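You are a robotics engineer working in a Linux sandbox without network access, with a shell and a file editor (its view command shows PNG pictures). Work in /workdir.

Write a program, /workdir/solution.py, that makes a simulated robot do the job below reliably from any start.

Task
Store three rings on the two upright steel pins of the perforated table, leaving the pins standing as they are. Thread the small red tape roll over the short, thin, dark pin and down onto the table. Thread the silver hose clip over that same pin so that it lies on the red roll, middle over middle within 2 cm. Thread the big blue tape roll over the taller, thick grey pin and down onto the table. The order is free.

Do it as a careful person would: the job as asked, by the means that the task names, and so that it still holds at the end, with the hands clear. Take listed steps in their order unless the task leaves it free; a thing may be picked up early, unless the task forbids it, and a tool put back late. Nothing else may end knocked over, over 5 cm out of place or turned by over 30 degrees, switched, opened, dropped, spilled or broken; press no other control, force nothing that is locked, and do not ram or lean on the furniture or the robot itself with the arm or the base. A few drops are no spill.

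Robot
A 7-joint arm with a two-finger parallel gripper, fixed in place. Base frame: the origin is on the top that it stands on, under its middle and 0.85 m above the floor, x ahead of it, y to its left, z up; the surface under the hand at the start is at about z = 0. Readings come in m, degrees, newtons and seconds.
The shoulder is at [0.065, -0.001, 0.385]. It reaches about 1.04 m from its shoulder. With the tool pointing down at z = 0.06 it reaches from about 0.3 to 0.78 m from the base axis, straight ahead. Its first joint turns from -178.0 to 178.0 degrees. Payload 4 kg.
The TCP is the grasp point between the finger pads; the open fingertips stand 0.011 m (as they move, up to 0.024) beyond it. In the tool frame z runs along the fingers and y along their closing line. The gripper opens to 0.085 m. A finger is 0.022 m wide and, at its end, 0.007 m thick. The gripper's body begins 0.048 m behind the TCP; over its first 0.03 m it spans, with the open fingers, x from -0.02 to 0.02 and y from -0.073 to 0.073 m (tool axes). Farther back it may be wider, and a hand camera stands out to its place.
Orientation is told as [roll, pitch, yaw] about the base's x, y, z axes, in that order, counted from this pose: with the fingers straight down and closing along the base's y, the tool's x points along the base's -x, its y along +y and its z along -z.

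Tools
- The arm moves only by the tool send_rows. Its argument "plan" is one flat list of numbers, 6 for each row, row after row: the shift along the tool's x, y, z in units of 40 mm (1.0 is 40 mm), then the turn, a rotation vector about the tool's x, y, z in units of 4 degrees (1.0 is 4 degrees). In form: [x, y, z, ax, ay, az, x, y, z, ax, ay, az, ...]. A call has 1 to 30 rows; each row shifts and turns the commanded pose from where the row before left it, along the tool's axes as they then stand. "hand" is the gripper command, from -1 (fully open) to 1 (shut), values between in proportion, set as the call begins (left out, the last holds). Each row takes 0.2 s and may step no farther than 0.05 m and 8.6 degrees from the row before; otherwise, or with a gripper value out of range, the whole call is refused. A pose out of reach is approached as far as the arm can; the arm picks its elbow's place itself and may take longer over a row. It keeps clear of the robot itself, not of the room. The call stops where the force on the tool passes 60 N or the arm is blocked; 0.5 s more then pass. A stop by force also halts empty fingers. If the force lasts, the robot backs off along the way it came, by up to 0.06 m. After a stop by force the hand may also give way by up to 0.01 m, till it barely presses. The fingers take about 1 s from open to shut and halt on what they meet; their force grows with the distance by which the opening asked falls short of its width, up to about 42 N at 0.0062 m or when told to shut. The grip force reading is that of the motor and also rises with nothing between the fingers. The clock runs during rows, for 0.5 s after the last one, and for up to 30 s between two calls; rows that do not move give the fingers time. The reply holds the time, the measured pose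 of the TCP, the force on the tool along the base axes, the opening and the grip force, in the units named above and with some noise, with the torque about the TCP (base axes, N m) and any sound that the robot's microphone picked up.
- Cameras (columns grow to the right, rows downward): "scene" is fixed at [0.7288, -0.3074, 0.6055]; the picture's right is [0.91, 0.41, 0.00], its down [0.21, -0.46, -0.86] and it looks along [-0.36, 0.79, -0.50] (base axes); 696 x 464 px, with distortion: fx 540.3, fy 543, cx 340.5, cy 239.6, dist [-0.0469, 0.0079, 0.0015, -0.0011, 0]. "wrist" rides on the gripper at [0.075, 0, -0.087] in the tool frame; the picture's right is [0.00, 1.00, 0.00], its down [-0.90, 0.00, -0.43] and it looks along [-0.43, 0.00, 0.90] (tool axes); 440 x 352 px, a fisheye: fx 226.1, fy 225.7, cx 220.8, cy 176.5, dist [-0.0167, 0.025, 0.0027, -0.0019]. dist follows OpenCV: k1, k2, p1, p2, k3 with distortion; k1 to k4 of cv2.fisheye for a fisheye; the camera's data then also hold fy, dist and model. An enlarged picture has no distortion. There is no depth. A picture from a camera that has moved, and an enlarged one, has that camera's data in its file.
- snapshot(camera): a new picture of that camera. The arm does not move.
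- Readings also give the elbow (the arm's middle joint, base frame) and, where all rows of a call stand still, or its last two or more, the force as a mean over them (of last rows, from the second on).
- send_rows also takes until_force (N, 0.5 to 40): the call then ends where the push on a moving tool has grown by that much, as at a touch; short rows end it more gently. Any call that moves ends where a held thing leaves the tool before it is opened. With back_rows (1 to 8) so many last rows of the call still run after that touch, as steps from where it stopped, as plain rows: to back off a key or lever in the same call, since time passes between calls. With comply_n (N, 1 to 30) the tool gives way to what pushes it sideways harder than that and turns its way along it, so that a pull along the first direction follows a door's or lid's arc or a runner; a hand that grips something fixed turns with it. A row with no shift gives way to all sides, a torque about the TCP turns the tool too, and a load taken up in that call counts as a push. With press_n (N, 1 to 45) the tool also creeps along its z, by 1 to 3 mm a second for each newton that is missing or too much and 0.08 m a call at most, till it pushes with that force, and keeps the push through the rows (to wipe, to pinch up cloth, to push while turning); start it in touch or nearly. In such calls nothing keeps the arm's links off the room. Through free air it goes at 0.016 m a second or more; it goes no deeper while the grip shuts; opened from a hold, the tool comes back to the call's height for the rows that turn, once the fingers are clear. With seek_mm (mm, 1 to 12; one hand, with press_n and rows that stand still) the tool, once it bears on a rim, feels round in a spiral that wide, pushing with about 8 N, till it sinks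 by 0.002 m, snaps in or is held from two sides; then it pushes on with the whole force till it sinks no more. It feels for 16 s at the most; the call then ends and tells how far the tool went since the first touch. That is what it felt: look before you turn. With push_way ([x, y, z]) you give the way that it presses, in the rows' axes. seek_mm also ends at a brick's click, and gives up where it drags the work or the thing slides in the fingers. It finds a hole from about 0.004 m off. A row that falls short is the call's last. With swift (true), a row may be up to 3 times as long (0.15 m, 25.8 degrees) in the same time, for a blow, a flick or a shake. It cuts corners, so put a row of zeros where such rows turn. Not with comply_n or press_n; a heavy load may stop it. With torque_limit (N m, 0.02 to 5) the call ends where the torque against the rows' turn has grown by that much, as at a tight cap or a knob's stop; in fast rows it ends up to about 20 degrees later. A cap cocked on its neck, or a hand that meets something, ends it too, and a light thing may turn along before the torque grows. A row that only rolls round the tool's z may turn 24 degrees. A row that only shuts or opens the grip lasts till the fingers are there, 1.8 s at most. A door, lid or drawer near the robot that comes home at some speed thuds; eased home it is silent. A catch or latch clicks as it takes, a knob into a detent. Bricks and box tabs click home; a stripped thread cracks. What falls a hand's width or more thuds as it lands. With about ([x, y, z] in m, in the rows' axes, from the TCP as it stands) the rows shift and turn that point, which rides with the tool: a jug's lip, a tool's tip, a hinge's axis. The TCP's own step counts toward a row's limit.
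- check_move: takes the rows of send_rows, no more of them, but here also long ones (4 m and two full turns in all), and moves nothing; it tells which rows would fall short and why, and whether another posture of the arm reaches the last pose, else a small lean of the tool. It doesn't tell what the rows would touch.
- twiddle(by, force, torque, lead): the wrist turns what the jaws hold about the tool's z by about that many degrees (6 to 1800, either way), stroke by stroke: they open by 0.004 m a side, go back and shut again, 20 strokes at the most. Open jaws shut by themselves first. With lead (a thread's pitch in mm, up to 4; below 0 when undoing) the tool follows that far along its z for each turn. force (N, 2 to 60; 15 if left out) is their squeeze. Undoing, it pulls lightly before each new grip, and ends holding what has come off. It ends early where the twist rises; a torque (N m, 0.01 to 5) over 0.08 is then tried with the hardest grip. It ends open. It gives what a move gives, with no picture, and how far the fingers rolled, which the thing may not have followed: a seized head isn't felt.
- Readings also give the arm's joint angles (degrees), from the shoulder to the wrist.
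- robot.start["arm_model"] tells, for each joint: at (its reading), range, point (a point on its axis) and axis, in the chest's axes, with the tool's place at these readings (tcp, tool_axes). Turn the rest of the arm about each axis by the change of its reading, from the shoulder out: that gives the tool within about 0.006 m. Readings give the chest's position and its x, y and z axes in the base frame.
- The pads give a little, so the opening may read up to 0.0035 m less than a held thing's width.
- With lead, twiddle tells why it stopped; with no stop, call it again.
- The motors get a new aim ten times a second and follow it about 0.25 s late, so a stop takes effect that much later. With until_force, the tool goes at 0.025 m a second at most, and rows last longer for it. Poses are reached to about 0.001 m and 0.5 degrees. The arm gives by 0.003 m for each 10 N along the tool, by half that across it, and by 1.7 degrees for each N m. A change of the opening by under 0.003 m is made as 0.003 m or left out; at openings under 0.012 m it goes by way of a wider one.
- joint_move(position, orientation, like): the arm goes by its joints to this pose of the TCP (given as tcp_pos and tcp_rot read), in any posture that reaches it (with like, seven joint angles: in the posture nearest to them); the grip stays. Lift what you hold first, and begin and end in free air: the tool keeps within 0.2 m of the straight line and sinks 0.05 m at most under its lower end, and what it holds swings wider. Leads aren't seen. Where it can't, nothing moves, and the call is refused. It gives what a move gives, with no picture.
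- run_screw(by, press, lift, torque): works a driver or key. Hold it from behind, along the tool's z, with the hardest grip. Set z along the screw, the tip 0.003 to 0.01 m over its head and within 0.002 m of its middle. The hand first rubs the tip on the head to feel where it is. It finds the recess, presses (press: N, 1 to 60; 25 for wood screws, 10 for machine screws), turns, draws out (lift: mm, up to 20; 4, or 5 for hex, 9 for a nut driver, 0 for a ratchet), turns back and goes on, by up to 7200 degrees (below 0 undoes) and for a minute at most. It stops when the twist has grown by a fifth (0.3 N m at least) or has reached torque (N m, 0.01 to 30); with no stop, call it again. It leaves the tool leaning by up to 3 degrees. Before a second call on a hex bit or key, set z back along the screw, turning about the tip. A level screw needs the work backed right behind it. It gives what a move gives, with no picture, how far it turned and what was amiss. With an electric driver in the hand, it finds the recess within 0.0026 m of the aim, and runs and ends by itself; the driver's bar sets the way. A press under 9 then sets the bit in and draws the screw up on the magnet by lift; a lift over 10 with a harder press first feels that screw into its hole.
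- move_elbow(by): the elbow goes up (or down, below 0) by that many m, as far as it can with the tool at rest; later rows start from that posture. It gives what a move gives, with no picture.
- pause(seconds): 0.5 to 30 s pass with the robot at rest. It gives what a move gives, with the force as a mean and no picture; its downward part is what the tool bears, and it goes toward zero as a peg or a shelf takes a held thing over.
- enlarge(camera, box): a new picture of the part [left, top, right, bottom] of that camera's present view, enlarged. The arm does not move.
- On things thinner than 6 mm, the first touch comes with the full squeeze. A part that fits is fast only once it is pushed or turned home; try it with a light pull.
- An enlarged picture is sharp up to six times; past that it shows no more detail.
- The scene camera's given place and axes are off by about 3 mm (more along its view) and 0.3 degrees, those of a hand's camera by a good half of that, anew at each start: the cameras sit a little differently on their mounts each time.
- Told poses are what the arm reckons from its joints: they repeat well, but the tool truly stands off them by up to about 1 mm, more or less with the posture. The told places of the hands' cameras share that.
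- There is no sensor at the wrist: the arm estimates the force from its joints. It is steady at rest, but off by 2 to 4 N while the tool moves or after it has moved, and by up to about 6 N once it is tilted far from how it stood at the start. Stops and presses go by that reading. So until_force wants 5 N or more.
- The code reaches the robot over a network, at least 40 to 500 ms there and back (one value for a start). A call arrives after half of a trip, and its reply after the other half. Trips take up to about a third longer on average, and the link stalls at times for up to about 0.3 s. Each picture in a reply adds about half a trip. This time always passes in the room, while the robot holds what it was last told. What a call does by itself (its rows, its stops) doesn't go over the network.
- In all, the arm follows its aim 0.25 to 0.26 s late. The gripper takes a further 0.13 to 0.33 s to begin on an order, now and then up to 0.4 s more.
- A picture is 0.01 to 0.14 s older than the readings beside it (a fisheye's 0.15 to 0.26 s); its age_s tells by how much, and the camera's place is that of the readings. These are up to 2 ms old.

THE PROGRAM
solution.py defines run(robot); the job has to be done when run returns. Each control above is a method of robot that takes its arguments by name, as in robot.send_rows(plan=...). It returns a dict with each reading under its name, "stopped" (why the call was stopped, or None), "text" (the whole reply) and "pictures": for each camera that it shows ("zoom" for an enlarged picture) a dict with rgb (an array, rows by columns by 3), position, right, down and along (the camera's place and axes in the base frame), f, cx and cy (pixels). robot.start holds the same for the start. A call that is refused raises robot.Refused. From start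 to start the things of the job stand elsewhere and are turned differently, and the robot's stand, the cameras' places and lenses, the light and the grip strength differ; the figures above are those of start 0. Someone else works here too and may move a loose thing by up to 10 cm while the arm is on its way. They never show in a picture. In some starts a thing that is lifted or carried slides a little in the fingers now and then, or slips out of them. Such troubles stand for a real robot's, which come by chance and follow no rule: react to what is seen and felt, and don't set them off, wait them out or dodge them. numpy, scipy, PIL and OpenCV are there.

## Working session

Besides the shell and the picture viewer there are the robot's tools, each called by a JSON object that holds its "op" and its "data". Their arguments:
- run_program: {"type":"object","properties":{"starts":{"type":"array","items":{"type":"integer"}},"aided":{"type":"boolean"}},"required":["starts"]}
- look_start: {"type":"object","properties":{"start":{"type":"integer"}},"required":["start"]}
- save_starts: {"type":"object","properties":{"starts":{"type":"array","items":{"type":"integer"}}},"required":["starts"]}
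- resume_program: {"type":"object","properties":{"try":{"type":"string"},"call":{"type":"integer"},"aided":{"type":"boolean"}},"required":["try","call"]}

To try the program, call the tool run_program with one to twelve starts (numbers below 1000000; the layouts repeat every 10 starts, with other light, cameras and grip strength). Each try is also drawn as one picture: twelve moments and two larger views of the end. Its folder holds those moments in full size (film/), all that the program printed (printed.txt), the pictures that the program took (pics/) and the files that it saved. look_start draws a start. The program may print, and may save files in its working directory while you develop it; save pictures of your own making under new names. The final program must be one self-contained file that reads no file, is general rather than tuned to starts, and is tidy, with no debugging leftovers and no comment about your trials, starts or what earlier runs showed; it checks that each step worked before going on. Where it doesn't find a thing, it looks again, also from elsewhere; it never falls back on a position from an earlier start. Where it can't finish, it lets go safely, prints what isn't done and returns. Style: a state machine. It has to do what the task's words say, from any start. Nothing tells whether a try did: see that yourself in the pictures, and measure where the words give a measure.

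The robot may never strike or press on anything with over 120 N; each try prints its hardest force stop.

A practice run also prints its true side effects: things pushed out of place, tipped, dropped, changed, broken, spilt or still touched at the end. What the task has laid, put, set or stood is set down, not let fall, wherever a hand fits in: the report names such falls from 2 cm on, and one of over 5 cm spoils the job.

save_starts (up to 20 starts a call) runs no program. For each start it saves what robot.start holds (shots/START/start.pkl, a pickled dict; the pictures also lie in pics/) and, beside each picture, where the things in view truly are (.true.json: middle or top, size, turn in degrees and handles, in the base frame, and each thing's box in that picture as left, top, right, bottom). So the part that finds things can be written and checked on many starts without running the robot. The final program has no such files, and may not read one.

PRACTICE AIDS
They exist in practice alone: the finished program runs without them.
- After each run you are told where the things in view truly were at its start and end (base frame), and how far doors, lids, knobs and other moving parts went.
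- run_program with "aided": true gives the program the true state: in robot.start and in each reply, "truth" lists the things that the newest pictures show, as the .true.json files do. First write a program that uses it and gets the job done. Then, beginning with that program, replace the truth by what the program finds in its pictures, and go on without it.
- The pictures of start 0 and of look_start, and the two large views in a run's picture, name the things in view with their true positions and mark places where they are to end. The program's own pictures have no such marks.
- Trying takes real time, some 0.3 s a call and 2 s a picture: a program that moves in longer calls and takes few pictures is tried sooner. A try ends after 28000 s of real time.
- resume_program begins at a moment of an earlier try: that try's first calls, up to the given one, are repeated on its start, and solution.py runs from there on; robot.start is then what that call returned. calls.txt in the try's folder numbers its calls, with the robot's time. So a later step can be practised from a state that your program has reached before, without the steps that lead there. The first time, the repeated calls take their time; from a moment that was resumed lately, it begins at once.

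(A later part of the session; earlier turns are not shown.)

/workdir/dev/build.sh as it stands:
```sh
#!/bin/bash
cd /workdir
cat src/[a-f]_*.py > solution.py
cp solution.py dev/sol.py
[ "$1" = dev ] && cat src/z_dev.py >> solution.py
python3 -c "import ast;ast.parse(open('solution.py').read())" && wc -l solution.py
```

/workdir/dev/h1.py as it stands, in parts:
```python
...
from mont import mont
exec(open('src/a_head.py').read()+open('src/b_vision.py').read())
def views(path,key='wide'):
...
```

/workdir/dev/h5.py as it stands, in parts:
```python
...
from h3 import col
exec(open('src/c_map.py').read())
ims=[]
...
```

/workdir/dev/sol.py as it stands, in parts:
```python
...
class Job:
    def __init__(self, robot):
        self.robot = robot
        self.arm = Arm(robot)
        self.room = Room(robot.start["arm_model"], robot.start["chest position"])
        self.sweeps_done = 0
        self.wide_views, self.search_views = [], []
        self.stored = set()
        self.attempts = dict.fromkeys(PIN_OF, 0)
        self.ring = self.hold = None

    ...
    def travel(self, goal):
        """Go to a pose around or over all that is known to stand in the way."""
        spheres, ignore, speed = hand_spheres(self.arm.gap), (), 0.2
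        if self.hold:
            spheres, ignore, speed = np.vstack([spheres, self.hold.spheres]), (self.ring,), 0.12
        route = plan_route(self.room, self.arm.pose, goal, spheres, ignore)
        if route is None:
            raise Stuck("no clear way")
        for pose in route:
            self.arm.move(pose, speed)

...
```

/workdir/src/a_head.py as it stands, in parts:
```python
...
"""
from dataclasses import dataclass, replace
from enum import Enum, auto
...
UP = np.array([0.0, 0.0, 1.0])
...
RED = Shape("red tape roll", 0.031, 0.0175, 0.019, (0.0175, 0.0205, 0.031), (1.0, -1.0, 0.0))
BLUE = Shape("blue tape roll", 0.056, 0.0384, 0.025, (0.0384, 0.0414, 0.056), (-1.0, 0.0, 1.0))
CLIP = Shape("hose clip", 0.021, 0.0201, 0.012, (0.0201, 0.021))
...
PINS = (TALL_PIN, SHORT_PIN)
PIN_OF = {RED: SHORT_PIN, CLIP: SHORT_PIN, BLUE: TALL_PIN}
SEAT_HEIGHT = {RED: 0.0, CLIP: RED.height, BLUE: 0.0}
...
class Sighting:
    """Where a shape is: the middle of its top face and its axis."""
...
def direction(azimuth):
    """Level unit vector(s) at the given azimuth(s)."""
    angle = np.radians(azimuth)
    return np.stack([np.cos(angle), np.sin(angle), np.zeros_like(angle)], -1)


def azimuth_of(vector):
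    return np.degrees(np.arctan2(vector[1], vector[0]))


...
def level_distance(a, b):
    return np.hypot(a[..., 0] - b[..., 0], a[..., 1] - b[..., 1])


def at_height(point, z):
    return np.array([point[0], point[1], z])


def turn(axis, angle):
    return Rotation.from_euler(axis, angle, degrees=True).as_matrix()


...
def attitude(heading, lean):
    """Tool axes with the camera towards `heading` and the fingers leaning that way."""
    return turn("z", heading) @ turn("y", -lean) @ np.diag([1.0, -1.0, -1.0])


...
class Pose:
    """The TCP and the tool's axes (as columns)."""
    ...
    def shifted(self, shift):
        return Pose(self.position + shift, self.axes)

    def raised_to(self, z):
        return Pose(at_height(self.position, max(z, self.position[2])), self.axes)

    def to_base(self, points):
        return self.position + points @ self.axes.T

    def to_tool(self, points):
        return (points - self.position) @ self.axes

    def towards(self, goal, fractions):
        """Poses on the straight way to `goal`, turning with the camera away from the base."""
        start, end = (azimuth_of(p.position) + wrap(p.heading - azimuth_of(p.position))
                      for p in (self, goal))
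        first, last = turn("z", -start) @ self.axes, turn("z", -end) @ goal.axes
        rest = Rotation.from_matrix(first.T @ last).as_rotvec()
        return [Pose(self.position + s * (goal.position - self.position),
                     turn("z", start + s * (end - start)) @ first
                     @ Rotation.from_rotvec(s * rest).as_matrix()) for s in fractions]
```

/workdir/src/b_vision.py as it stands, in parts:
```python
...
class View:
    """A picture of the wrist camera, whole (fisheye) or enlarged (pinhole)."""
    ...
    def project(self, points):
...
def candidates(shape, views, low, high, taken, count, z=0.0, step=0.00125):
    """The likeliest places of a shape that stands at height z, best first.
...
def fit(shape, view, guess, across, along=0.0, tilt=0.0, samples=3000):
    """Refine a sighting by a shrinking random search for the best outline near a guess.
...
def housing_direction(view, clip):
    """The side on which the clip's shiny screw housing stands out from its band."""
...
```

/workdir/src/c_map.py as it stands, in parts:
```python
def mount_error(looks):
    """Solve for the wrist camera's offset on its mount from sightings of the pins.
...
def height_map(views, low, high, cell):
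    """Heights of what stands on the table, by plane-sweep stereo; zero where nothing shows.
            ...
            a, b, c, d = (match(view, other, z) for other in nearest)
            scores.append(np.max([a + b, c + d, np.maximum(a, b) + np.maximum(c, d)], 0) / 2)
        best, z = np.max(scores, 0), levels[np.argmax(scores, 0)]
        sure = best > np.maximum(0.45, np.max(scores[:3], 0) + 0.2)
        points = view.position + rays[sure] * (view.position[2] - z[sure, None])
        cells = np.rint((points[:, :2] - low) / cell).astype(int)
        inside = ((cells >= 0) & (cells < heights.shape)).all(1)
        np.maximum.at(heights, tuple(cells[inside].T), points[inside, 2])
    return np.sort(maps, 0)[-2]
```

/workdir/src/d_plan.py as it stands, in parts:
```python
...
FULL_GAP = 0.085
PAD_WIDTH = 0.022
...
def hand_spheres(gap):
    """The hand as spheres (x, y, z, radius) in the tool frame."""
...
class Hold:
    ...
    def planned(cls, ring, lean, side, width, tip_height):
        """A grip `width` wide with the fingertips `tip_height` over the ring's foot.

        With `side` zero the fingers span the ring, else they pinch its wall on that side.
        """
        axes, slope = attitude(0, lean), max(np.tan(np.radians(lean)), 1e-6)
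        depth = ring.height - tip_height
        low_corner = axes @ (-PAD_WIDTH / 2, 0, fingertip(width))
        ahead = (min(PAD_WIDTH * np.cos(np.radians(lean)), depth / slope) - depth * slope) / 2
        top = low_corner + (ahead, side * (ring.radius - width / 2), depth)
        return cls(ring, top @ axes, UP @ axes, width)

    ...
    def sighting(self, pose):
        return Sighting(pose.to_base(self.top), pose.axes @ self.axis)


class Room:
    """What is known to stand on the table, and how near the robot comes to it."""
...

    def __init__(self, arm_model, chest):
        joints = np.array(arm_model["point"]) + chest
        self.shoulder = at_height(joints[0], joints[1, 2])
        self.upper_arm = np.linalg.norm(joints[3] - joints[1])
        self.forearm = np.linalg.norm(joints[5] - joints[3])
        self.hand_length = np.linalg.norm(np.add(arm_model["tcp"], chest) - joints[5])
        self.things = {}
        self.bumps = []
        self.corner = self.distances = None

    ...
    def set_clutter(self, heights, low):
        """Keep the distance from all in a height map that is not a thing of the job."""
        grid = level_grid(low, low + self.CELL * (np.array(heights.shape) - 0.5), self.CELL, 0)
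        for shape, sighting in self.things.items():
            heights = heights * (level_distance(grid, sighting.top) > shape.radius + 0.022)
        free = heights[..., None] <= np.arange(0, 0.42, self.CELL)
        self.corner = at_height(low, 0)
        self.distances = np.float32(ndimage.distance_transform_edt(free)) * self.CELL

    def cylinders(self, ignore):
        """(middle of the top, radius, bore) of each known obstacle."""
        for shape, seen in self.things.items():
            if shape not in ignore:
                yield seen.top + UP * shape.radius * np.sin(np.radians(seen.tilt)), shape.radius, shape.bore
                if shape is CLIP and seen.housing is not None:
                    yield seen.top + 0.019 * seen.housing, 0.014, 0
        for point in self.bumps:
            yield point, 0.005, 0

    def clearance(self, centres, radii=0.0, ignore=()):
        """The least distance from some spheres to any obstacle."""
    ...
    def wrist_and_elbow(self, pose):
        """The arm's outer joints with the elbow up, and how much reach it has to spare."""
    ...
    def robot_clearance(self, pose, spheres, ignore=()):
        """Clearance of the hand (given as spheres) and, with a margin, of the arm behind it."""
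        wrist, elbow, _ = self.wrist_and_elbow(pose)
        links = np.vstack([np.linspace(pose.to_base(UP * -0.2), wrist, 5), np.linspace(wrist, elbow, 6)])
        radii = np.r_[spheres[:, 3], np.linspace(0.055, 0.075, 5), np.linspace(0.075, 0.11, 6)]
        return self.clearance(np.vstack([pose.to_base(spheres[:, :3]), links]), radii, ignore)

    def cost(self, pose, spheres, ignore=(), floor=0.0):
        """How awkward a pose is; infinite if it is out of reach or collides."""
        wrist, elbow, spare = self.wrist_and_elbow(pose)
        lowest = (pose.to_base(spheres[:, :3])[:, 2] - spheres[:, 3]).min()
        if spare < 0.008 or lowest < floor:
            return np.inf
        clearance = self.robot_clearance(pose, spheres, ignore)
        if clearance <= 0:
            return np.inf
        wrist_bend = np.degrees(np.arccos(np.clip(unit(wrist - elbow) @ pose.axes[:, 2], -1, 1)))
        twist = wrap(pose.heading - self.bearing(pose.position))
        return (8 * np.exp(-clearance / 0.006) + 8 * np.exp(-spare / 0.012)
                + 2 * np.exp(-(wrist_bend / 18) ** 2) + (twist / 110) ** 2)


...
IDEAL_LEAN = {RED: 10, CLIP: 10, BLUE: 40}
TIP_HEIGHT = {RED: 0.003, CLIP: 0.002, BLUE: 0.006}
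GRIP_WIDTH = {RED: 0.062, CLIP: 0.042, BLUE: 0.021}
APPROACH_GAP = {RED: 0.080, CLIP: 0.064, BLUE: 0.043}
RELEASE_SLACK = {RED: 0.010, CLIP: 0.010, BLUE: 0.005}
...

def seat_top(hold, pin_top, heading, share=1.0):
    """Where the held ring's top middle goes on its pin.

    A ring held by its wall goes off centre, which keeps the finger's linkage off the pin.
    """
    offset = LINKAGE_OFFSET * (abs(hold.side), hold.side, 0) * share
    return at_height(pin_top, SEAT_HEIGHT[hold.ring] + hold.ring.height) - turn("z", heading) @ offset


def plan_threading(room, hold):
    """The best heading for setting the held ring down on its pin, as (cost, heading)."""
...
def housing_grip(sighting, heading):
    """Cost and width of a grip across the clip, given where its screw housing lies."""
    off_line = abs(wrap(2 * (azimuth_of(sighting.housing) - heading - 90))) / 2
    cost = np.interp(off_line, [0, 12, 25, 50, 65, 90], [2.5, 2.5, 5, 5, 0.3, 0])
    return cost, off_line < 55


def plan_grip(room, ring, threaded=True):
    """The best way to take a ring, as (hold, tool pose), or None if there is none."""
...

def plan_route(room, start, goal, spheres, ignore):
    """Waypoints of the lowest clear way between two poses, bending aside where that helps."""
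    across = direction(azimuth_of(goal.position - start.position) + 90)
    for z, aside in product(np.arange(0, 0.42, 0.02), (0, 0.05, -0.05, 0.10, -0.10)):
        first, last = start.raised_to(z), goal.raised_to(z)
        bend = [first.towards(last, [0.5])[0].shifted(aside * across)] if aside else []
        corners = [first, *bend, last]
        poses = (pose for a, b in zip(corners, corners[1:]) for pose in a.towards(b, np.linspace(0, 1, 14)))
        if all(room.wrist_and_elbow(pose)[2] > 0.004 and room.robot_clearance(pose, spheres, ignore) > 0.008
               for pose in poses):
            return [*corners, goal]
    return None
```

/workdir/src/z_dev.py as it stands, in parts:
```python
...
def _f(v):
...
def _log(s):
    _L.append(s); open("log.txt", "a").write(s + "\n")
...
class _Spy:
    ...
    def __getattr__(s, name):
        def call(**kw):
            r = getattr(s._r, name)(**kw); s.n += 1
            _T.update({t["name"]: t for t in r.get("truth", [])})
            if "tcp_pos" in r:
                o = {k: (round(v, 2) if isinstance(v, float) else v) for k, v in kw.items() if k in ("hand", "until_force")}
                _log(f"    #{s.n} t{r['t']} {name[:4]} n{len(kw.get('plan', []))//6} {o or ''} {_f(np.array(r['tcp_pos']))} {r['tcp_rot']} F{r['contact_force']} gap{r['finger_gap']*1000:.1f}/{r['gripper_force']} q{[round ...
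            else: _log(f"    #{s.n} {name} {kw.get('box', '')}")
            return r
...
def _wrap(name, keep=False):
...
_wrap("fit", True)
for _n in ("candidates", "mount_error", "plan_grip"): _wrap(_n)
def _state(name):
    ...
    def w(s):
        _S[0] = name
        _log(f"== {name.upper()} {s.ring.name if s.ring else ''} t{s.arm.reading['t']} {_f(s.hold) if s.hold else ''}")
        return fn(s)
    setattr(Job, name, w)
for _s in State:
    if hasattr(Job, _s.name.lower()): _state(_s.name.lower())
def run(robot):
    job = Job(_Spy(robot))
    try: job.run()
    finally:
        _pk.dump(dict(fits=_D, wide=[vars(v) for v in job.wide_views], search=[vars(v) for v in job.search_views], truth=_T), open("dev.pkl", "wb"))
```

View /tmp/m.png

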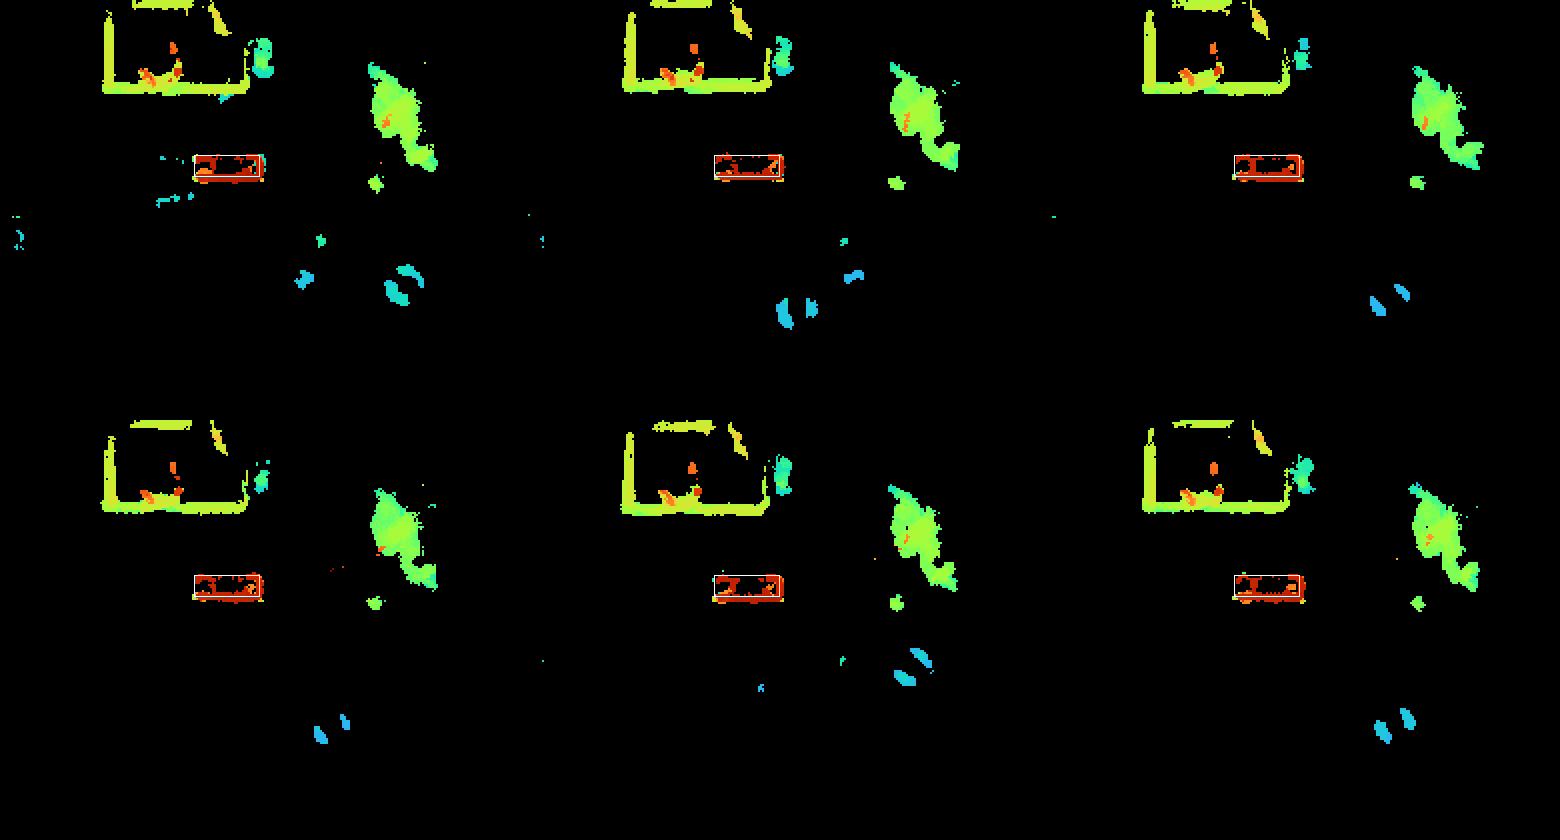

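```bash
cd /workdir; python3 - <<'EOF'
p='src/c_map.py'; s=open(p).read()
s=s.replace("    return np.sort(maps, 0)[-2]\n","    return ndimage.rank_filter(np.sort(maps, 0)[-2], -4, size=3)\n")
open(p,'w').write(s)

p='src/b_vision.py'; s=open(p).read()
s+='''

def recognise(shape, view, guess, slack, taken):
    """Find a shape within `slack` of a guess: level, unless it clearly fits better otherwise."""
    reach = shape.radius + slack + 0.01
    foot = SEAT_HEIGHT.get(shape, 0.0) * (guess.top[2] - shape.height > 0.01)
    starts = candidates(shape, [view], guess.top - reach, guess.top + reach, taken, 1, foot, 0.0006)
    starts.append(guess)
    best = fit(shape, view, Sighting(at_height(starts[0].top, foot + shape.height), UP), 0.002)
    if shape.bore and best.score < 0.8:
        needed = best.score + 0.08
        for start in starts:
            loose = fit(shape, view, start, 0.006, 0.012, 20, samples=10000)
            lowest = loose.top[2] - shape.height * loose.axis[2] - shape.radius * np.sin(np.radians(loose.tilt))
            if loose.score > needed and lowest > -0.008 and all(
                    np.linalg.norm(loose.top - point) > 0.006 for point, _ in taken):
                best, needed = loose, loose.score
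    return replace(best, housing=housing_direction(view, best)) if shape is CLIP else best
'''
open(p,'w').write(s)

p='src/d_plan.py'; s=open(p).read()
s=s.replace("        self.bumps = []\n","        self.failed_poses = []\n")
s=s.replace("""        for point in self.bumps:
            yield point, 0.005, 0
""","")
s=s.replace("""            heights = heights * (level_distance(grid, sighting.top) > shape.radius + 0.022)
        free = heights[..., None] <= np.arange(0, 0.42, self.CELL)
""","""            own = (level_distance(grid, sighting.top) < shape.radius + 0.025) & (heights < shape.height + 0.025)
            heights = heights * ~own
        free = heights[..., None] <= np.arange(0, 0.42, self.CELL)
""")
s=s.replace("""        return (8 * np.exp(-clearance / 0.006) + 8 * np.exp(-spare / 0.012)
                + 2 * np.exp(-(wrist_bend / 18) ** 2) + (twist / 110) ** 2)
""","""        failures = sum(np.exp(-np.sum((pose.axes - failed.axes) ** 2) / 0.4) for failed in self.failed_poses
                       if np.linalg.norm(pose.position - failed.position) < 0.025)
        return (8 * np.exp(-clearance / 0.006) + 8 * np.exp(-spare / 0.012)
                + 2 * np.exp(-(wrist_bend / 18) ** 2) + (twist / 110) ** 2 + 5 * failures)
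""")
a=s.index('def plan_route(')
s=s[:a]+'''def plan_put_down(room, hold, near):
    """The tool pose that lays the held ring on a free spot among the things, or None."""
    bearings = [room.bearing(seen.top) for seen in room.things.values()]
    hand = hand_spheres(hold.gap + RELEASE_SLACK[hold.ring])
    options = []
    for bearing, radius in product(np.arange(min(bearings), max(bearings), 3), (0.62, 0.66, 0.70)):
        top = at_height(room.shoulder + radius * direction(bearing), hold.ring.height)
        elbow_room = min(level_distance(top, seen.top) - shape.radius - hold.ring.radius - 0.04 * (shape in PINS)
                         for shape, seen in room.things.items() if shape is not hold.ring)
        if elbow_room > 0.04 and room.clearance(top[None], hold.ring.radius, (hold.ring,)) > 0.03:
            for twist in (-40, 0, 40):
                pose = hold.pose(top, bearing + twist)
                options.append((room.cost(pose, hand, (hold.ring,), -0.008) + 10 * level_distance(top, near), pose))
    return cheapest(options)


def plan_route(room, start, goal, hand, hold):
    """Waypoints of the lowest clear way between two poses, or None.

    A held ring goes around other things rather than over them, where that is possible.
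    """
    ignore, loads = (), [hand]
    if hold:
        shadow = hold.spheres - [*(0.03 * hold.axis), 0]
        ignore, loads = (hold.ring,), [np.vstack([hand, hold.spheres, shadow]), np.vstack([hand, hold.spheres])]
    across = direction(azimuth_of(goal.position - start.position) + 90)
    for z, spheres, aside in product(np.arange(0, 0.46, 0.02), loads, (0, 0.05, -0.05, 0.10, -0.10)):
        first, last = start.raised_to(z), goal.raised_to(z)
        bend = [first.towards(last, [0.5])[0].shifted(aside * across)] if aside else []
        corners = [first, *bend, last]
        poses = (pose for a, b in zip(corners, corners[1:]) for pose in a.towards(b, np.linspace(0, 1, 14)))
        if all(room.wrist_and_elbow(pose)[2] > 0.004 and room.robot_clearance(pose, spheres, ignore) > 0.008
               for pose in poses):
            return [*corners, goal]
    return None
'''
s=s.replace('''def seat_top(''','''def cheapest(options):
    """The choice with the least finite cost among (cost, choice) pairs, or None."""
    cost, choice = min(options, key=lambda option: option[0], default=(np.inf, None))
    return choice if np.isfinite(cost) else None


def seat_top(''')
s=s.replace("""    cost = np.interp(off_line, [0, 12, 25, 50, 65, 90], [2.5, 2.5, 5, 5, 0.3, 0])
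""","""    cost = np.interp(off_line, [0, 12, 25, 50, 65, 90], [2.5, 2.5, 5, 5, 0.3, 0])
""")
s=s.replace("""        ahead = (min(PAD_WIDTH * np.cos(np.radians(lean)), depth / slope) - depth * slope) / 2
""","""        ahead = np.interp(lean, (0, 10, 25, 45), (0.011, 0.008, 0.0045, 0.0 if side else 0.002))
""").replace("""        axes, slope = attitude(0, lean), max(np.tan(np.radians(lean)), 1e-6)
""","""        axes = attitude(0, lean)
""")
s=s.replace("TIP_HEIGHT = {RED: 0.003, CLIP: 0.002, BLUE: 0.006}","TIP_HEIGHT = {RED: 0.003, CLIP: 0.0015, BLUE: 0.006}")
open(p,'w').write(s)
EOF
python3 - <<'EOF'
import numpy as np
for lean,depth in ((35,.019),(40,.019),(45,.019),(40,.016),(25,.016),(10,.016)):
    sl=np.tan(np.radians(lean)); print(lean,depth,(min(.022*np.cos(np.radians(lean)),depth/sl)-depth*sl)/2)
EOF
cat > src/e_arm.py <<'EOF'


# -------------------------------------------------------------------------------- the arm

class Stuck(Exception):
    """The arm did not get where it was sent, or lost what it held."""


class Arm:
    """Straight moves, the gripper and the wrist camera."""
    ROW_TIME = 0.2
    MAX_ROWS = 30

    def __init__(self, robot):
        self.robot = robot
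        self.reading = robot.start
        self.mount_error = np.zeros(3)
        self._first_picture = robot.start["pictures"]["wrist"]
        view = View(self._first_picture, self.pose.axes)
        self.camera_place = self.pose.to_tool(view.position)
        self.camera_axes = self.pose.axes.T @ view.axes

    @property
    def pose(self):
        axes = turn("xyz", self.reading["tcp_rot"]) @ np.diag([-1.0, 1.0, -1.0])
        return Pose(np.array(self.reading["tcp_pos"]), axes)

    @property
    def gap(self):
        return self.reading["finger_gap"]

    def _follow(self, poses, **options):
        """Send the poses as rows; tells whether the last one was reached without a stop."""
        for first in range(0, len(poses), self.MAX_ROWS):
            part = poses[first:first + self.MAX_ROWS]
            plan = []
            for a, b in zip([self.pose, *part], part):
                plan += [*a.to_tool(b.position) / 0.04,
                         *Rotation.from_matrix(a.axes.T @ b.axes).as_rotvec(degrees=True) / 4]
            self.reading = self.robot.send_rows(plan=[float(v) for v in plan], **options)
            distance, angle = self.pose.difference(part[-1])
            if self.reading["stopped"] or distance > 0.008 or angle > 2.5:
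                return False
        return True

    def move(self, goal, speed=0.2):
        """Glide to a pose through free air."""
        start = self.pose
        marks = start.towards(goal, np.linspace(0, 1, 7))
        distance, angle = np.sum([a.difference(b) for a, b in zip(marks, marks[1:])], 0)
        if distance < 0.002 and angle < 1:
            return
        s = np.linspace(0, 1, int(1.5 * max(distance / (speed * self.ROW_TIME), angle / 6)) + 3)[1:]
        if not self._follow(start.towards(goal, s * s * (3 - 2 * s)) + [goal]):
            raise Stuck(self.reading["stopped"] or "a pose is out of reach")

    def feel(self, goal, step=0.004, force=7):
        """Creep to a pose in steps; tells whether it got there without meeting `force`."""
        distance, angle = self.pose.difference(goal)
        rows = int(max(distance / step, angle / 2)) + 1
        return self._follow(self.pose.towards(goal, np.linspace(0, 1, rows + 1)[1:]), until_force=force)

    def set_posture(self, goal, joints):
        """Go to a pose by the joints, in the posture nearest to the given one."""
        angles = Rotation.from_matrix(goal.axes @ np.diag([-1.0, 1.0, -1.0])).as_euler("xyz", degrees=True)
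        self.reading = self.robot.joint_move(position=goal.position.tolist(), orientation=angles.tolist(),
                                             like=[float(v) for v in joints])

    def raise_elbow(self, z):
        sag = z - self.reading["elbow"][2]
        if sag > 0.04:
            self.reading = self.robot.move_elbow(by=float(sag))

    def refresh(self):
        self.reading = self.robot.pause(seconds=0.5)

    def open(self, gap):
        self.reading = self.robot.send_rows(plan=[0.0] * 6, hand=float(np.clip(1 - 2 * gap / FULL_GAP, -1, 1)))

    def shut(self):
        self.open(0.0)

    def look(self):
        picture = self.robot.snapshot(camera="wrist")["pictures"]["wrist"]
        return View(picture, self.pose.axes, self.mount_error)

    def look_at(self, point, radius):
        """An enlarged picture of a ball around a point."""
        pose = self.pose
        right, down, along = (pose.axes @ self.camera_axes).T
        whole = View({**self._first_picture, "position": pose.to_base(self.camera_place),
                      "right": right, "down": down, "along": along}, pose.axes, self.mount_error)
        pixels = whole.project(point + radius * np.array([right, -right, down, -down]))
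        middle = np.clip((pixels.min(0) + pixels.max(0)) / 2, 30, whole.size - 30)
        half = np.maximum(np.ptp(pixels, axis=0) / 2, 30)
        box = [*np.maximum(middle - half, 0), *np.minimum(middle + half, whole.size)]
        picture = self.robot.enlarge(camera="wrist", box=[int(v) for v in box])["pictures"]["zoom"]
        return View(picture, pose.axes, self.mount_error)
EOF
python3 - <<'EOF'
p='/workdir/src/a_head.py'; s=open(p).read()
s=s.replace('''    def towards(self, goal''','''    def difference(self, other):
        """The distance and the angle between two poses."""
        return (np.linalg.norm(other.position - self.position),
                np.degrees(Rotation.from_matrix(self.axes.T @ other.axes).magnitude()))

    def towards(self, goal''')
open(p,'w').write(s)
EOF
cat > src/f_job.py <<'EOF'


# ---------------------------------------------------------------------- the state machine

class State(Enum):
    SURVEY = auto()      # sweep the camera over the table and map it
    FIND_PINS = auto()   # measure both pins, and with them the camera's mount
    CHOOSE = auto()      # take up the next ring that is not stored
    LOCATE = auto()      # look closely where the ring should be
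    SEARCH = auto()      # look for it further afield
    PICK = auto()        # grip and lift it
    CARRY = auto()       # bring it over its pin
    THREAD = auto()      # lower it until the pin is through
    SEAT = auto()        # lower it until it bears
    RELEASE = auto()     # let go and withdraw
    PUT_DOWN = auto()    # lay it on a free spot instead
    RECOVER = auto()     # get clear after a slip or a stopped move
    REVIEW = auto()      # inspect all that is stored
    FINISH = auto()      # leave the hand empty and clear, and report
    DONE = auto()


SWEEPS = ((8, 22, 36, 50, 64), (71, 57, 43, 29, 15, 1), (-13, -27, -41), (78, 92))
MAP_LOW, MAP_HIGH = np.array([-0.1, -0.6]), np.array([1.0, 1.0])
SURE = 0.6            # least outline score of a sighting that is believed
MAX_PICKS = 12        # for each ring
MAX_SETBACKS = 3      # for each ring: times that it is not found or cannot be gripped
MAX_MISHAPS = 30      # slips and stopped moves in all
CARRY_HEIGHT = 0.035  # of a ring's foot over the table
HOVER_GAP = 0.012     # of a ring's foot over its pin
GRIP_RANGE = {RED: (0.056, 0.066), CLIP: (0.037, 0.055), BLUE: (0.013, 0.028)}


class Job:
    def __init__(self, robot):
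        self.robot = robot
        self.arm = Arm(robot)
        self.room = Room(robot.start["arm_model"], robot.start["chest position"])
        self.surveys = self.mishaps = 0
        self.wide_views, self.search_views = [], []
        self.pins_measured = False
        self.stored = set()
        self.picks = dict.fromkeys(PIN_OF, 0)
        self.setbacks = dict.fromkeys(PIN_OF, 0)
        self.ring = None         # the ring in work
        self.parking = False     # whether it is only being moved out of the way
        self.hold = None         # how it sits in the fingers
        self.heading = 0.0       # of the tool at the pin
        self.alignments = 0      # over the pin with this grip

    def run(self):
        state = State.SURVEY
        while state is not State.DONE:
            try:
                state = getattr(self, state.name.lower())()
            except (Stuck, self.robot.Refused):
                self.mishaps += 1
                state = State.RECOVER if self.mishaps < MAX_MISHAPS else State.FINISH

    # ---- moving

    def station(self, bearing, radius=0.46, z=0.35, lean=22):
        """A pose high over the table, at a bearing from the shoulder."""
        return Pose(at_height(self.room.shoulder, z) + radius * direction(bearing), attitude(bearing, lean))

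    def go_aloft(self, bearing):
        """Rise over everything and take up a plain, elbow-up posture."""
        pose = self.arm.pose
        if pose.position[2] < 0.25:
            self.travel(self.station(self.room.bearing(pose.position)))
        self.arm.move(self.arm.pose.raised_to(0.42))
        self.arm.set_posture(self.station(bearing, 0.33, 0.45, 0), [bearing, 0, 0, 100, 0, 80, 0])

    def travel(self, goal):
        """Go to a pose around or over all that is known to stand in the way."""
        route = plan_route(self.room, self.arm.pose, goal, hand_spheres(self.arm.gap), self.hold)
        try:
            if route is None:
                raise Stuck("there is no clear way")
            for pose in route:
                self.arm.move(pose, 0.12 if self.hold else 0.2)
        except Stuck:
            if not self.has_slipped():
                self.room.failed_poses.append(goal)
            raise
        self.arm.raise_elbow(self.room.wrist_and_elbow(goal)[1][2])
        self.check_grip()

    def feel(self, goal, step=0.004, force=7):
        """Creep to a pose with the ring in the hand; tells whether nothing was met."""
        arrived = self.arm.feel(goal, step, force)
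        self.check_grip()
        return arrived

    def withdraw(self):
        """Lift the empty hand straight up, out of the things around it."""
        pose = self.arm.pose
        pins = [pin.height for pin in PINS if pin in self.room.things
                and level_distance(pose.position, self.room.things[pin].top) < 0.1]
        self.arm.feel(pose.raised_to(max(pins, default=BLUE.height) + 0.045), 0.005, 12)

    def has_slipped(self):
        if self.hold is None:
            return False
        least, most = GRIP_RANGE[self.ring]
        return "left the tool" in (self.arm.reading["stopped"] or "") or not least < self.arm.gap < most

    def check_grip(self):
        if self.has_slipped():
            raise Stuck("the ring is not in the fingers")

    def let_go(self):
        """Open just enough to free the ring, note where it should lie, and withdraw."""
        ring, top = self.ring, self.hold.sighting(self.arm.pose).top
        on_pin = level_distance(top, self.room.things[PIN_OF[ring]].top) < ring.bore
        self.room.things[ring] = Sighting(at_height(top, ring.height + on_pin * SEAT_HEIGHT[ring]), UP)
        gap, self.hold = self.hold.gap + RELEASE_SLACK[ring], None
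        self.arm.open(gap)
        self.withdraw()

    # ---- looking

    def viewpoint(self, target, twist, styles, distance):
        """A clear pose from which the camera sees the target a little from the side, or None.

        `styles` lists (lean of the tool, slant of the line of sight) to choose from.
        """
        options = []
        hand = hand_spheres(FULL_GAP)
        for (lean, slant), change, farther in product(styles, (0, 25, -25, 50, -50), (0, 0.05, 0.12, 0.2)):
            heading = self.room.bearing(target) + np.clip(twist + change, -90, 90)
            camera = target - (distance + farther) * attitude(heading, slant)[:, 2]
            axes = attitude(heading, lean)
            pose = Pose(camera - axes @ self.arm.camera_place, axes)
            if self.room.robot_clearance(pose, hand) > 0.015:
                options.append((self.room.cost(pose, hand, floor=0.05) + abs(change) / 15 + 30 * farther, pose))
        return cheapest(options)

    def face(self, target, twist=0, styles=((0, -20), (20, 20), (30, 20), (40, 20), (45, 40)), distance=0.21):
        """Bring the camera to bear on a point; tells whether that is possible."""
        pose = self.viewpoint(target, twist, styles, distance)
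        if pose is not None:
            self.travel(pose)
            if self.arm.gap < FULL_GAP - 0.004:
                self.arm.open(FULL_GAP)
        return pose is not None

    def taken(self, shape):
        """Spots where other things would mislead the search for a colourless shape."""
        return [(seen.top, 0.6 * other.radius if shape is CLIP else other.radius)
                for other, seen in self.room.things.items() if other is not shape and not shape.tint]

    def measure(self, shape, guess, slack=0.02):
        """Look for a shape near a guess from where the arm is; returns (view, sighting)."""
        view = self.arm.look_at(guess.top, shape.radius + slack + 0.008)
        on_red = shape is CLIP and guess.top[2] > CLIP.height + 0.01
        taken = [(point, 0.0 if on_red else radius) for point, radius in self.taken(shape)]
        return view, recognise(shape, view, guess, slack, taken)

    def inspect(self, ring, guess, twists=(0,)):
        """Look closely at a place, from one side after another; tells whether the ring is there."""
        for twist in twists:
            if self.face(guess.top, twist):
                _, seen = self.measure(ring, guess)
                if seen.score >= SURE:
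                    self.room.things[ring] = seen
                    return True
        return False

    def measure_pin(self, pin):
        """Looks at a pin from three sides, as (pin, view, sighting); empty if it is not found."""
        for guess in candidates(pin, self.search_views, MAP_LOW, MAP_HIGH, self.taken(pin), 4):
            self.room.things[pin] = guess
            looks = []
            for twist, style in ((0, (20, 20)), (60, (0, -20)), (-60, (0, -20))):
                if self.face(guess.top, twist, (style,)):
                    view, seen = self.measure(pin, guess)
                    if seen.score < SURE or (looks and level_distance(seen.top, looks[0][2].top) > 0.009):
                        break
                    looks.append((pin, view, seen))
            if len(looks) >= 2:
                return looks
        self.room.things.pop(pin, None)
        return []

    def measure_hold(self):
        """See how the ring sits in the fingers; tells whether it could be made out."""
        pose = self.arm.pose
        guess = self.hold.sighting(pose)
        view = self.arm.look_at(guess.top, self.ring.radius + 0.016)
        seen = fit(self.ring, view, guess, 0.004, 0.004, 7)
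        if seen.score < 0.7:
            loose = fit(self.ring, view, guess, 0.008, 0.008, 20, samples=10000)
            seen = loose if loose.score > seen.score + 0.08 else seen
        if seen.score < 0.5:
            self.arm.refresh()
            self.check_grip()
            return False
        self.hold = replace(self.hold, top=pose.to_tool(seen.top), axis=seen.axis @ pose.axes)
        return True

    def is_seated(self, ring):
        """Whether the ring was last seen lying level around its pin, on what should bear it."""
        seen, pin = self.room.things[ring], PIN_OF[ring]
        around_pin = level_distance(seen.top, self.room.things[pin].top) < ring.bore - pin.radius + 0.004
        down = abs(seen.top[2] - SEAT_HEIGHT[ring] - ring.height) < 0.005 and seen.tilt < 8
        on_red = ring is not CLIP or (
            RED in self.stored and level_distance(seen.top, self.room.things[RED].top) < 0.02)
        return around_pin and down and on_red

    def scan(self, bearings):
        """Take pictures of the table from a row of stations."""
        self.search_views = []
        for bearing in bearings:
            self.travel(self.station(bearing))
            self.wide_views.append(self.arm.look())
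            middle = at_height(self.room.shoulder, 0) + 0.66 * direction(bearing)
            self.search_views.append(self.arm.look_at(middle, 0.25))

    def note_loose_rings(self):
        """Note where the latest pictures show the rings that are not stored."""
        for ring in (RED, BLUE, CLIP):
            if ring not in self.stored:
                for guess in candidates(ring, self.search_views, MAP_LOW, MAP_HIGH, self.taken(ring), 1):
                    self.room.things[ring] = guess

    # ---- the states

    def survey(self):
        if self.surveys == len(SWEEPS):
            return State.FINISH
        bearings = SWEEPS[self.surveys]
        self.surveys += 1
        self.arm.open(FULL_GAP)
        way_back = np.linspace(max(bearings) + 6, min(bearings) - 4, 7)
        self.go_aloft(way_back[0])
        for bearing in way_back:
            self.arm.move(self.station(bearing, 0.33, 0.45, 0))
            self.wide_views.append(self.arm.look())
        earlier = self.search_views
        self.scan(bearings)
        self.search_views += earlier
        self.room.things.clear()
        for shape in (RED, BLUE, *PINS, CLIP):
            for guess in candidates(shape, self.search_views, MAP_LOW, MAP_HIGH, self.taken(shape), 1):
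                self.room.things[shape] = guess
        self.room.set_clutter(height_map(self.wide_views, MAP_LOW, MAP_HIGH, Room.CELL), MAP_LOW)
        return State.FIND_PINS

    def find_pins(self):
        looks = [self.measure_pin(pin) for pin in PINS]
        if not all(looks):
            return State.SURVEY
        offset, places, misfit = mount_error(sum(looks, []))
        if misfit > 0.003:
            return State.SURVEY
        self.arm.mount_error = offset
        self.room.things.update({pin: Sighting(top, UP) for pin, top in places.items()})
        self.pins_measured = True
        return State.CHOOSE

    def choose(self):
        rings = [ring for ring in PIN_OF if ring not in self.stored
                 and self.picks[ring] < MAX_PICKS and self.setbacks[ring] < MAX_SETBACKS
                 and (ring is not CLIP or RED in self.stored)]
        if not rings:
            return State.REVIEW
        self.ring, self.parking = min(rings, key=self.setbacks.get), False
        return State.LOCATE

    def locate(self):
        guess = self.room.things.get(self.ring)
        if guess is None or not self.inspect(self.ring, guess):
            return State.SEARCH
        return self.after_sighting()

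    def after_sighting(self):
        if self.is_seated(self.ring):
            self.stored.add(self.ring)
            return State.CHOOSE
        return State.PICK

    def search(self):
        ring = self.ring
        last = self.room.things.get(ring)
        if last is not None and self.face(at_height(last.top, 0), 0, ((20, 0), (30, 15), (45, 35)), 0.36):
            view = self.arm.look_at(at_height(last.top, 0), 0.17)
            guesses = candidates(ring, [view], last.top - 0.25, last.top + 0.25, self.taken(ring), 2)
            if any(self.inspect(ring, guess) for guess in guesses) or self.inspect(ring, last, (50, -50)):
                return self.after_sighting()
        for bearings in SWEEPS:
            self.scan(bearings)
            guesses = candidates(ring, self.search_views, MAP_LOW, MAP_HIGH, self.taken(ring), 3)
            if any(self.inspect(ring, guess, (0, 40)) for guess in guesses):
                return self.after_sighting()
        self.setbacks[ring] += 1
        return State.CHOOSE

    def pick(self):
        ring, arm, room = self.ring, self.arm, self.room
        plan = None if self.parking else plan_grip(room, ring, threaded=True)
        if plan is None and not self.parking:
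            self.parking = True
            pin_top = room.things[PIN_OF[ring]].top
            for other in PIN_OF:
                if (other is not ring and other not in self.stored and other in room.things
                        and level_distance(room.things[other].top, pin_top) < ring.radius + other.radius + 0.04):
                    self.ring = other
                    return State.LOCATE
        plan = plan or plan_grip(room, ring, threaded=False)
        if plan is None or self.picks[ring] == MAX_PICKS:
            self.setbacks[ring] += 1
            return State.CHOOSE
        self.picks[ring] += 1
        hold, pose = plan
        arm.open(APPROACH_GAP[ring])
        self.travel(pose.shifted(UP * 0.045))
        expected = room.things[ring]
        _, seen = self.measure(ring, expected, 0.01)
        if seen.score < SURE - 0.1 or level_distance(seen.top, expected.top) > 0.006:
            return State.LOCATE
        pose = pose.shifted(at_height(seen.top - expected.top, 0))
        arm.move(pose.shifted(UP * 0.03), 0.1)
        if not arm.feel(pose, 0.005, 8) and arm.pose.position[2] > pose.position[2] + 0.003:
            room.failed_poses.append(pose)
            self.withdraw()
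            return State.LOCATE
        arm.shut()
        self.hold, self.alignments = replace(hold, gap=max(hold.gap, arm.gap)), 0
        if self.has_slipped():
            room.failed_poses.append(pose)
            return State.RECOVER
        self.feel(arm.pose.shifted(UP * CARRY_HEIGHT), 0.005, 12)
        if not self.measure_hold():
            room.failed_poses.append(pose)
            self.feel(pose, 0.004, 6)
            return State.RELEASE
        return State.PUT_DOWN if self.parking else State.CARRY

    def over_pin(self, foot, share=0.6):
        """The tool pose that holds the ring around its pin's axis with its foot at a height."""
        top = seat_top(self.hold, self.room.things[PIN_OF[self.ring]].top, self.heading, share)
        return self.hold.pose(at_height(top, foot + self.ring.height), self.heading)

    def carry(self):
        cost, self.heading = plan_threading(self.room, self.hold)
        self.alignments += 1
        if not np.isfinite(cost) or self.alignments > 5:
            return State.PUT_DOWN
        hover = PIN_OF[self.ring].height + HOVER_GAP
        self.travel(self.over_pin(hover))
        if not self.measure_hold():
            return State.PUT_DOWN
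        distance, angle = self.arm.pose.difference(self.over_pin(hover))
        return State.THREAD if distance < 0.005 and angle < 6 else State.CARRY

    def thread(self):
        pin = PIN_OF[self.ring]
        self.feel(self.over_pin(pin.height + 0.006))
        if self.feel(self.over_pin(pin.height - 0.010), 0.003):
            return State.SEAT
        self.feel(self.over_pin(pin.height + HOVER_GAP), 0.004, 12)
        self.measure_hold()
        return State.CARRY

    def seat(self):
        ring, pin = self.ring, PIN_OF[self.ring]
        rest = SEAT_HEIGHT[ring]
        if self.feel(self.over_pin(max(pin.height - 0.025, rest + 0.008), 1.0)):
            if self.feel(self.over_pin(rest + 0.005, 1.0)):
                self.feel(self.over_pin(rest - 0.008, 1.0), 0.0015, 6)
        self.measure_hold()
        if self.hold.sighting(self.arm.pose).top[2] < rest + ring.height + 0.008:
            return State.RELEASE
        self.room.failed_poses.append(self.over_pin(rest, 1.0))
        self.arm.refresh()
        self.check_grip()
        self.feel(self.arm.pose.raised_to(self.over_pin(pin.height + HOVER_GAP).position[2]), 0.004, 10)
        self.alignments += 1
        return State.CARRY

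    def release(self):
        self.let_go()
        return State.LOCATE

    def put_down(self):
        pose = plan_put_down(self.room, self.hold, self.arm.pose.position)
        if pose is not None:
            self.travel(pose.shifted(UP * CARRY_HEIGHT))
        self.feel(self.arm.pose.shifted(-UP * self.arm.pose.position[2]), 0.003, 6)
        self.let_go()
        if not self.parking:
            self.scan(SWEEPS[0])
            self.note_loose_rings()
        return State.CHOOSE

    def recover(self):
        if self.has_slipped():
            self.let_go()
            return State.LOCATE
        if self.hold:
            self.arm.refresh()
            self.check_grip()
            self.feel(self.arm.pose.shifted(UP * 0.015), 0.004, 12)
            return State.PUT_DOWN if self.parking else State.CARRY
        self.withdraw()
        self.go_aloft(self.room.bearing(self.arm.pose.position))
        return State.CHOOSE if self.pins_measured else State.SURVEY

    def review(self):
        for ring in PIN_OF:
            if ring in self.stored and not (
                    self.inspect(ring, self.room.things[ring], (0, 50, -50)) and self.is_seated(ring)):
                self.stored.discard(ring)
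                self.setbacks[ring] += 1
                return State.CHOOSE
        return State.FINISH

    def finish(self):
        with suppress(Stuck, self.robot.Refused):
            if self.hold:
                if not self.has_slipped():
                    self.arm.feel(self.arm.pose.shifted(-UP * self.arm.pose.position[2]), 0.003, 6)
                self.let_go()
            self.arm.feel(self.arm.pose.raised_to(0.16), 0.005, 15)
        missing = [ring for ring in PIN_OF if ring not in self.stored]
        for ring in missing:
            print(f"Not done: the {ring.name} is not stored on the {PIN_OF[ring].name}.")
        if not missing:
            print("All three rings are stored on their pins.")
        return State.DONE


def run(robot):
    Job(robot).run()
EOF
sed -i 's/^from dataclasses import dataclass, replace/from contextlib import suppress\nfrom dataclasses import dataclass, replace/' src/a_head.py
python3 - <<'EOF'
p='/workdir/src/z_dev.py'; s=open(p).read()
s=s.replace('''for _n in ("candidates", "mount_error", "plan_grip"): _wrap(_n)''','''for _n in ("candidates", "mount_error", "plan_grip", "plan_put_down"): _wrap(_n)''')
s=s.replace('''        return fn(s)
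''','''        try: return fn(s)
        except Exception as e:
            _log(f"!! {type(e).__name__} {e}"[:200]); raise
''')
s=s.replace('''q{[round(q) for q in r['joint angles']]} {r['stopped'] or ''}''','''q{[round(q) for q in r['joint angles']]} e{r['elbow'][2]:.2f} {(r['stopped'] or '')[:48]}''')
s=s.replace("_T.update({t[\"name\"]: t for t in r.get(\"truth\", [])})","_T.update({t[\"name\"]: t for t in r.get(\"truth\", [])})")
s=s.replace("""def run(robot):""","""_pr = plan_route
def plan_route(*a):
    t = _tm.process_time(); r = _pr(*a)
    if r is None or len(r) > 3 or _tm.process_time() - t > 0.5: _log(f"  route {_f(r)} {_tm.process_time()-t:.1f}s")
    return r
def run(robot):""")
s=s.replace('''wide=[vars(v) for v in job.wide_views], search=[vars(v) for v in job.search_views], ''','''wide=[vars(v) for v in job.wide_views[:12]], search=[vars(v) for v in job.search_views], ''')
open(p,'w').write(s)
EOF
dev/build.sh dev
```

```text
35 0.019 0.0023587008741866667
40 0.019 0.0004550423781245986
45 0.019 -0.001721825406947975
40 0.016 0.0017136918248905186
25 0.016 0.0062389243921631594
10 0.016 0.009422269437466567
1279 solution.py
```

{"op": "run_program", "data": {"starts": [11], "aided": true}}

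```text
start 11: the program ran to its end; ended at 329 s after 186 calls; force stops 0; side effects: none; picture: runs/008_start11/film.png
truly, at the start (base frame, m): insulating tape middle [0.594, 0.356, 0.01], turned -49.0 degrees; short stop pin middle [0.5, 0.4, 0.005], turned 90.0 degrees; hose clip middle [0.48, 0.566, 0.006], turned 169.0 degrees; masking tape middle [0.609, 0.61, 0.013], turned 144.0 degrees; long stop pin middle [0.35, 0.55, 0.023], turned 90.0 degrees; grey metal block middle [0.315, 0.166, 0.144], turned 90.0 degrees; touch sensor switch middle [0.196, 0.614, 0.072], slid to 0.0 (shut 0.0, open 0.012); worn copper nozzle middle [0.091, 0.543, 0.04], turned -59.0 degrees; laser cladding head middle [0.214, 0.617, 0.042], turned -59.0 degrees; flange nut middle [0.05, 0.25, 0.052], turned 90.0 degrees; strap clamp middle [0.041, 0.248, 0.014], turned 102.0 degrees
truly, at the end (base frame, m): insulating tape middle [0.502, 0.396, 0.009], turned -33.0 degrees; short stop pin middle [0.5, 0.4, 0.005], turned 90.0 degrees; hose clip middle [0.508, 0.397, 0.025], turned 97.0 degrees; masking tape middle [0.354, 0.558, 0.013], turned -82.0 degrees; long stop pin middle [0.349, 0.55, 0.023], turned 88.0 degrees; fibre dust cap middle [0.309, 0.676, 0.04], turned -59.0 degrees; touch sensor switch middle [0.196, 0.614, 0.072], slid to 0.0 (shut 0.0, open 0.012); laser cladding head middle [0.214, 0.617, 0.042], turned -59.0 degrees; worn copper nozzle middle [0.091, 0.543, 0.04], turned -59.0 degrees; grey metal block middle [0.315, 0.166, 0.144], turned 90.0 degrees; steel base plate middle [0.284, 0.169, 0.01], turned 90.0 degrees; flange nut middle [0.05, 0.25, 0.052], turned 90.0 degrees
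truly, parts that move: touch sensor switch slides from 0 (shut) to 12 (open) mm: 0 at the start, 0 to 0 on the way, 0 at the end
All three rings are stored on their pins.
```

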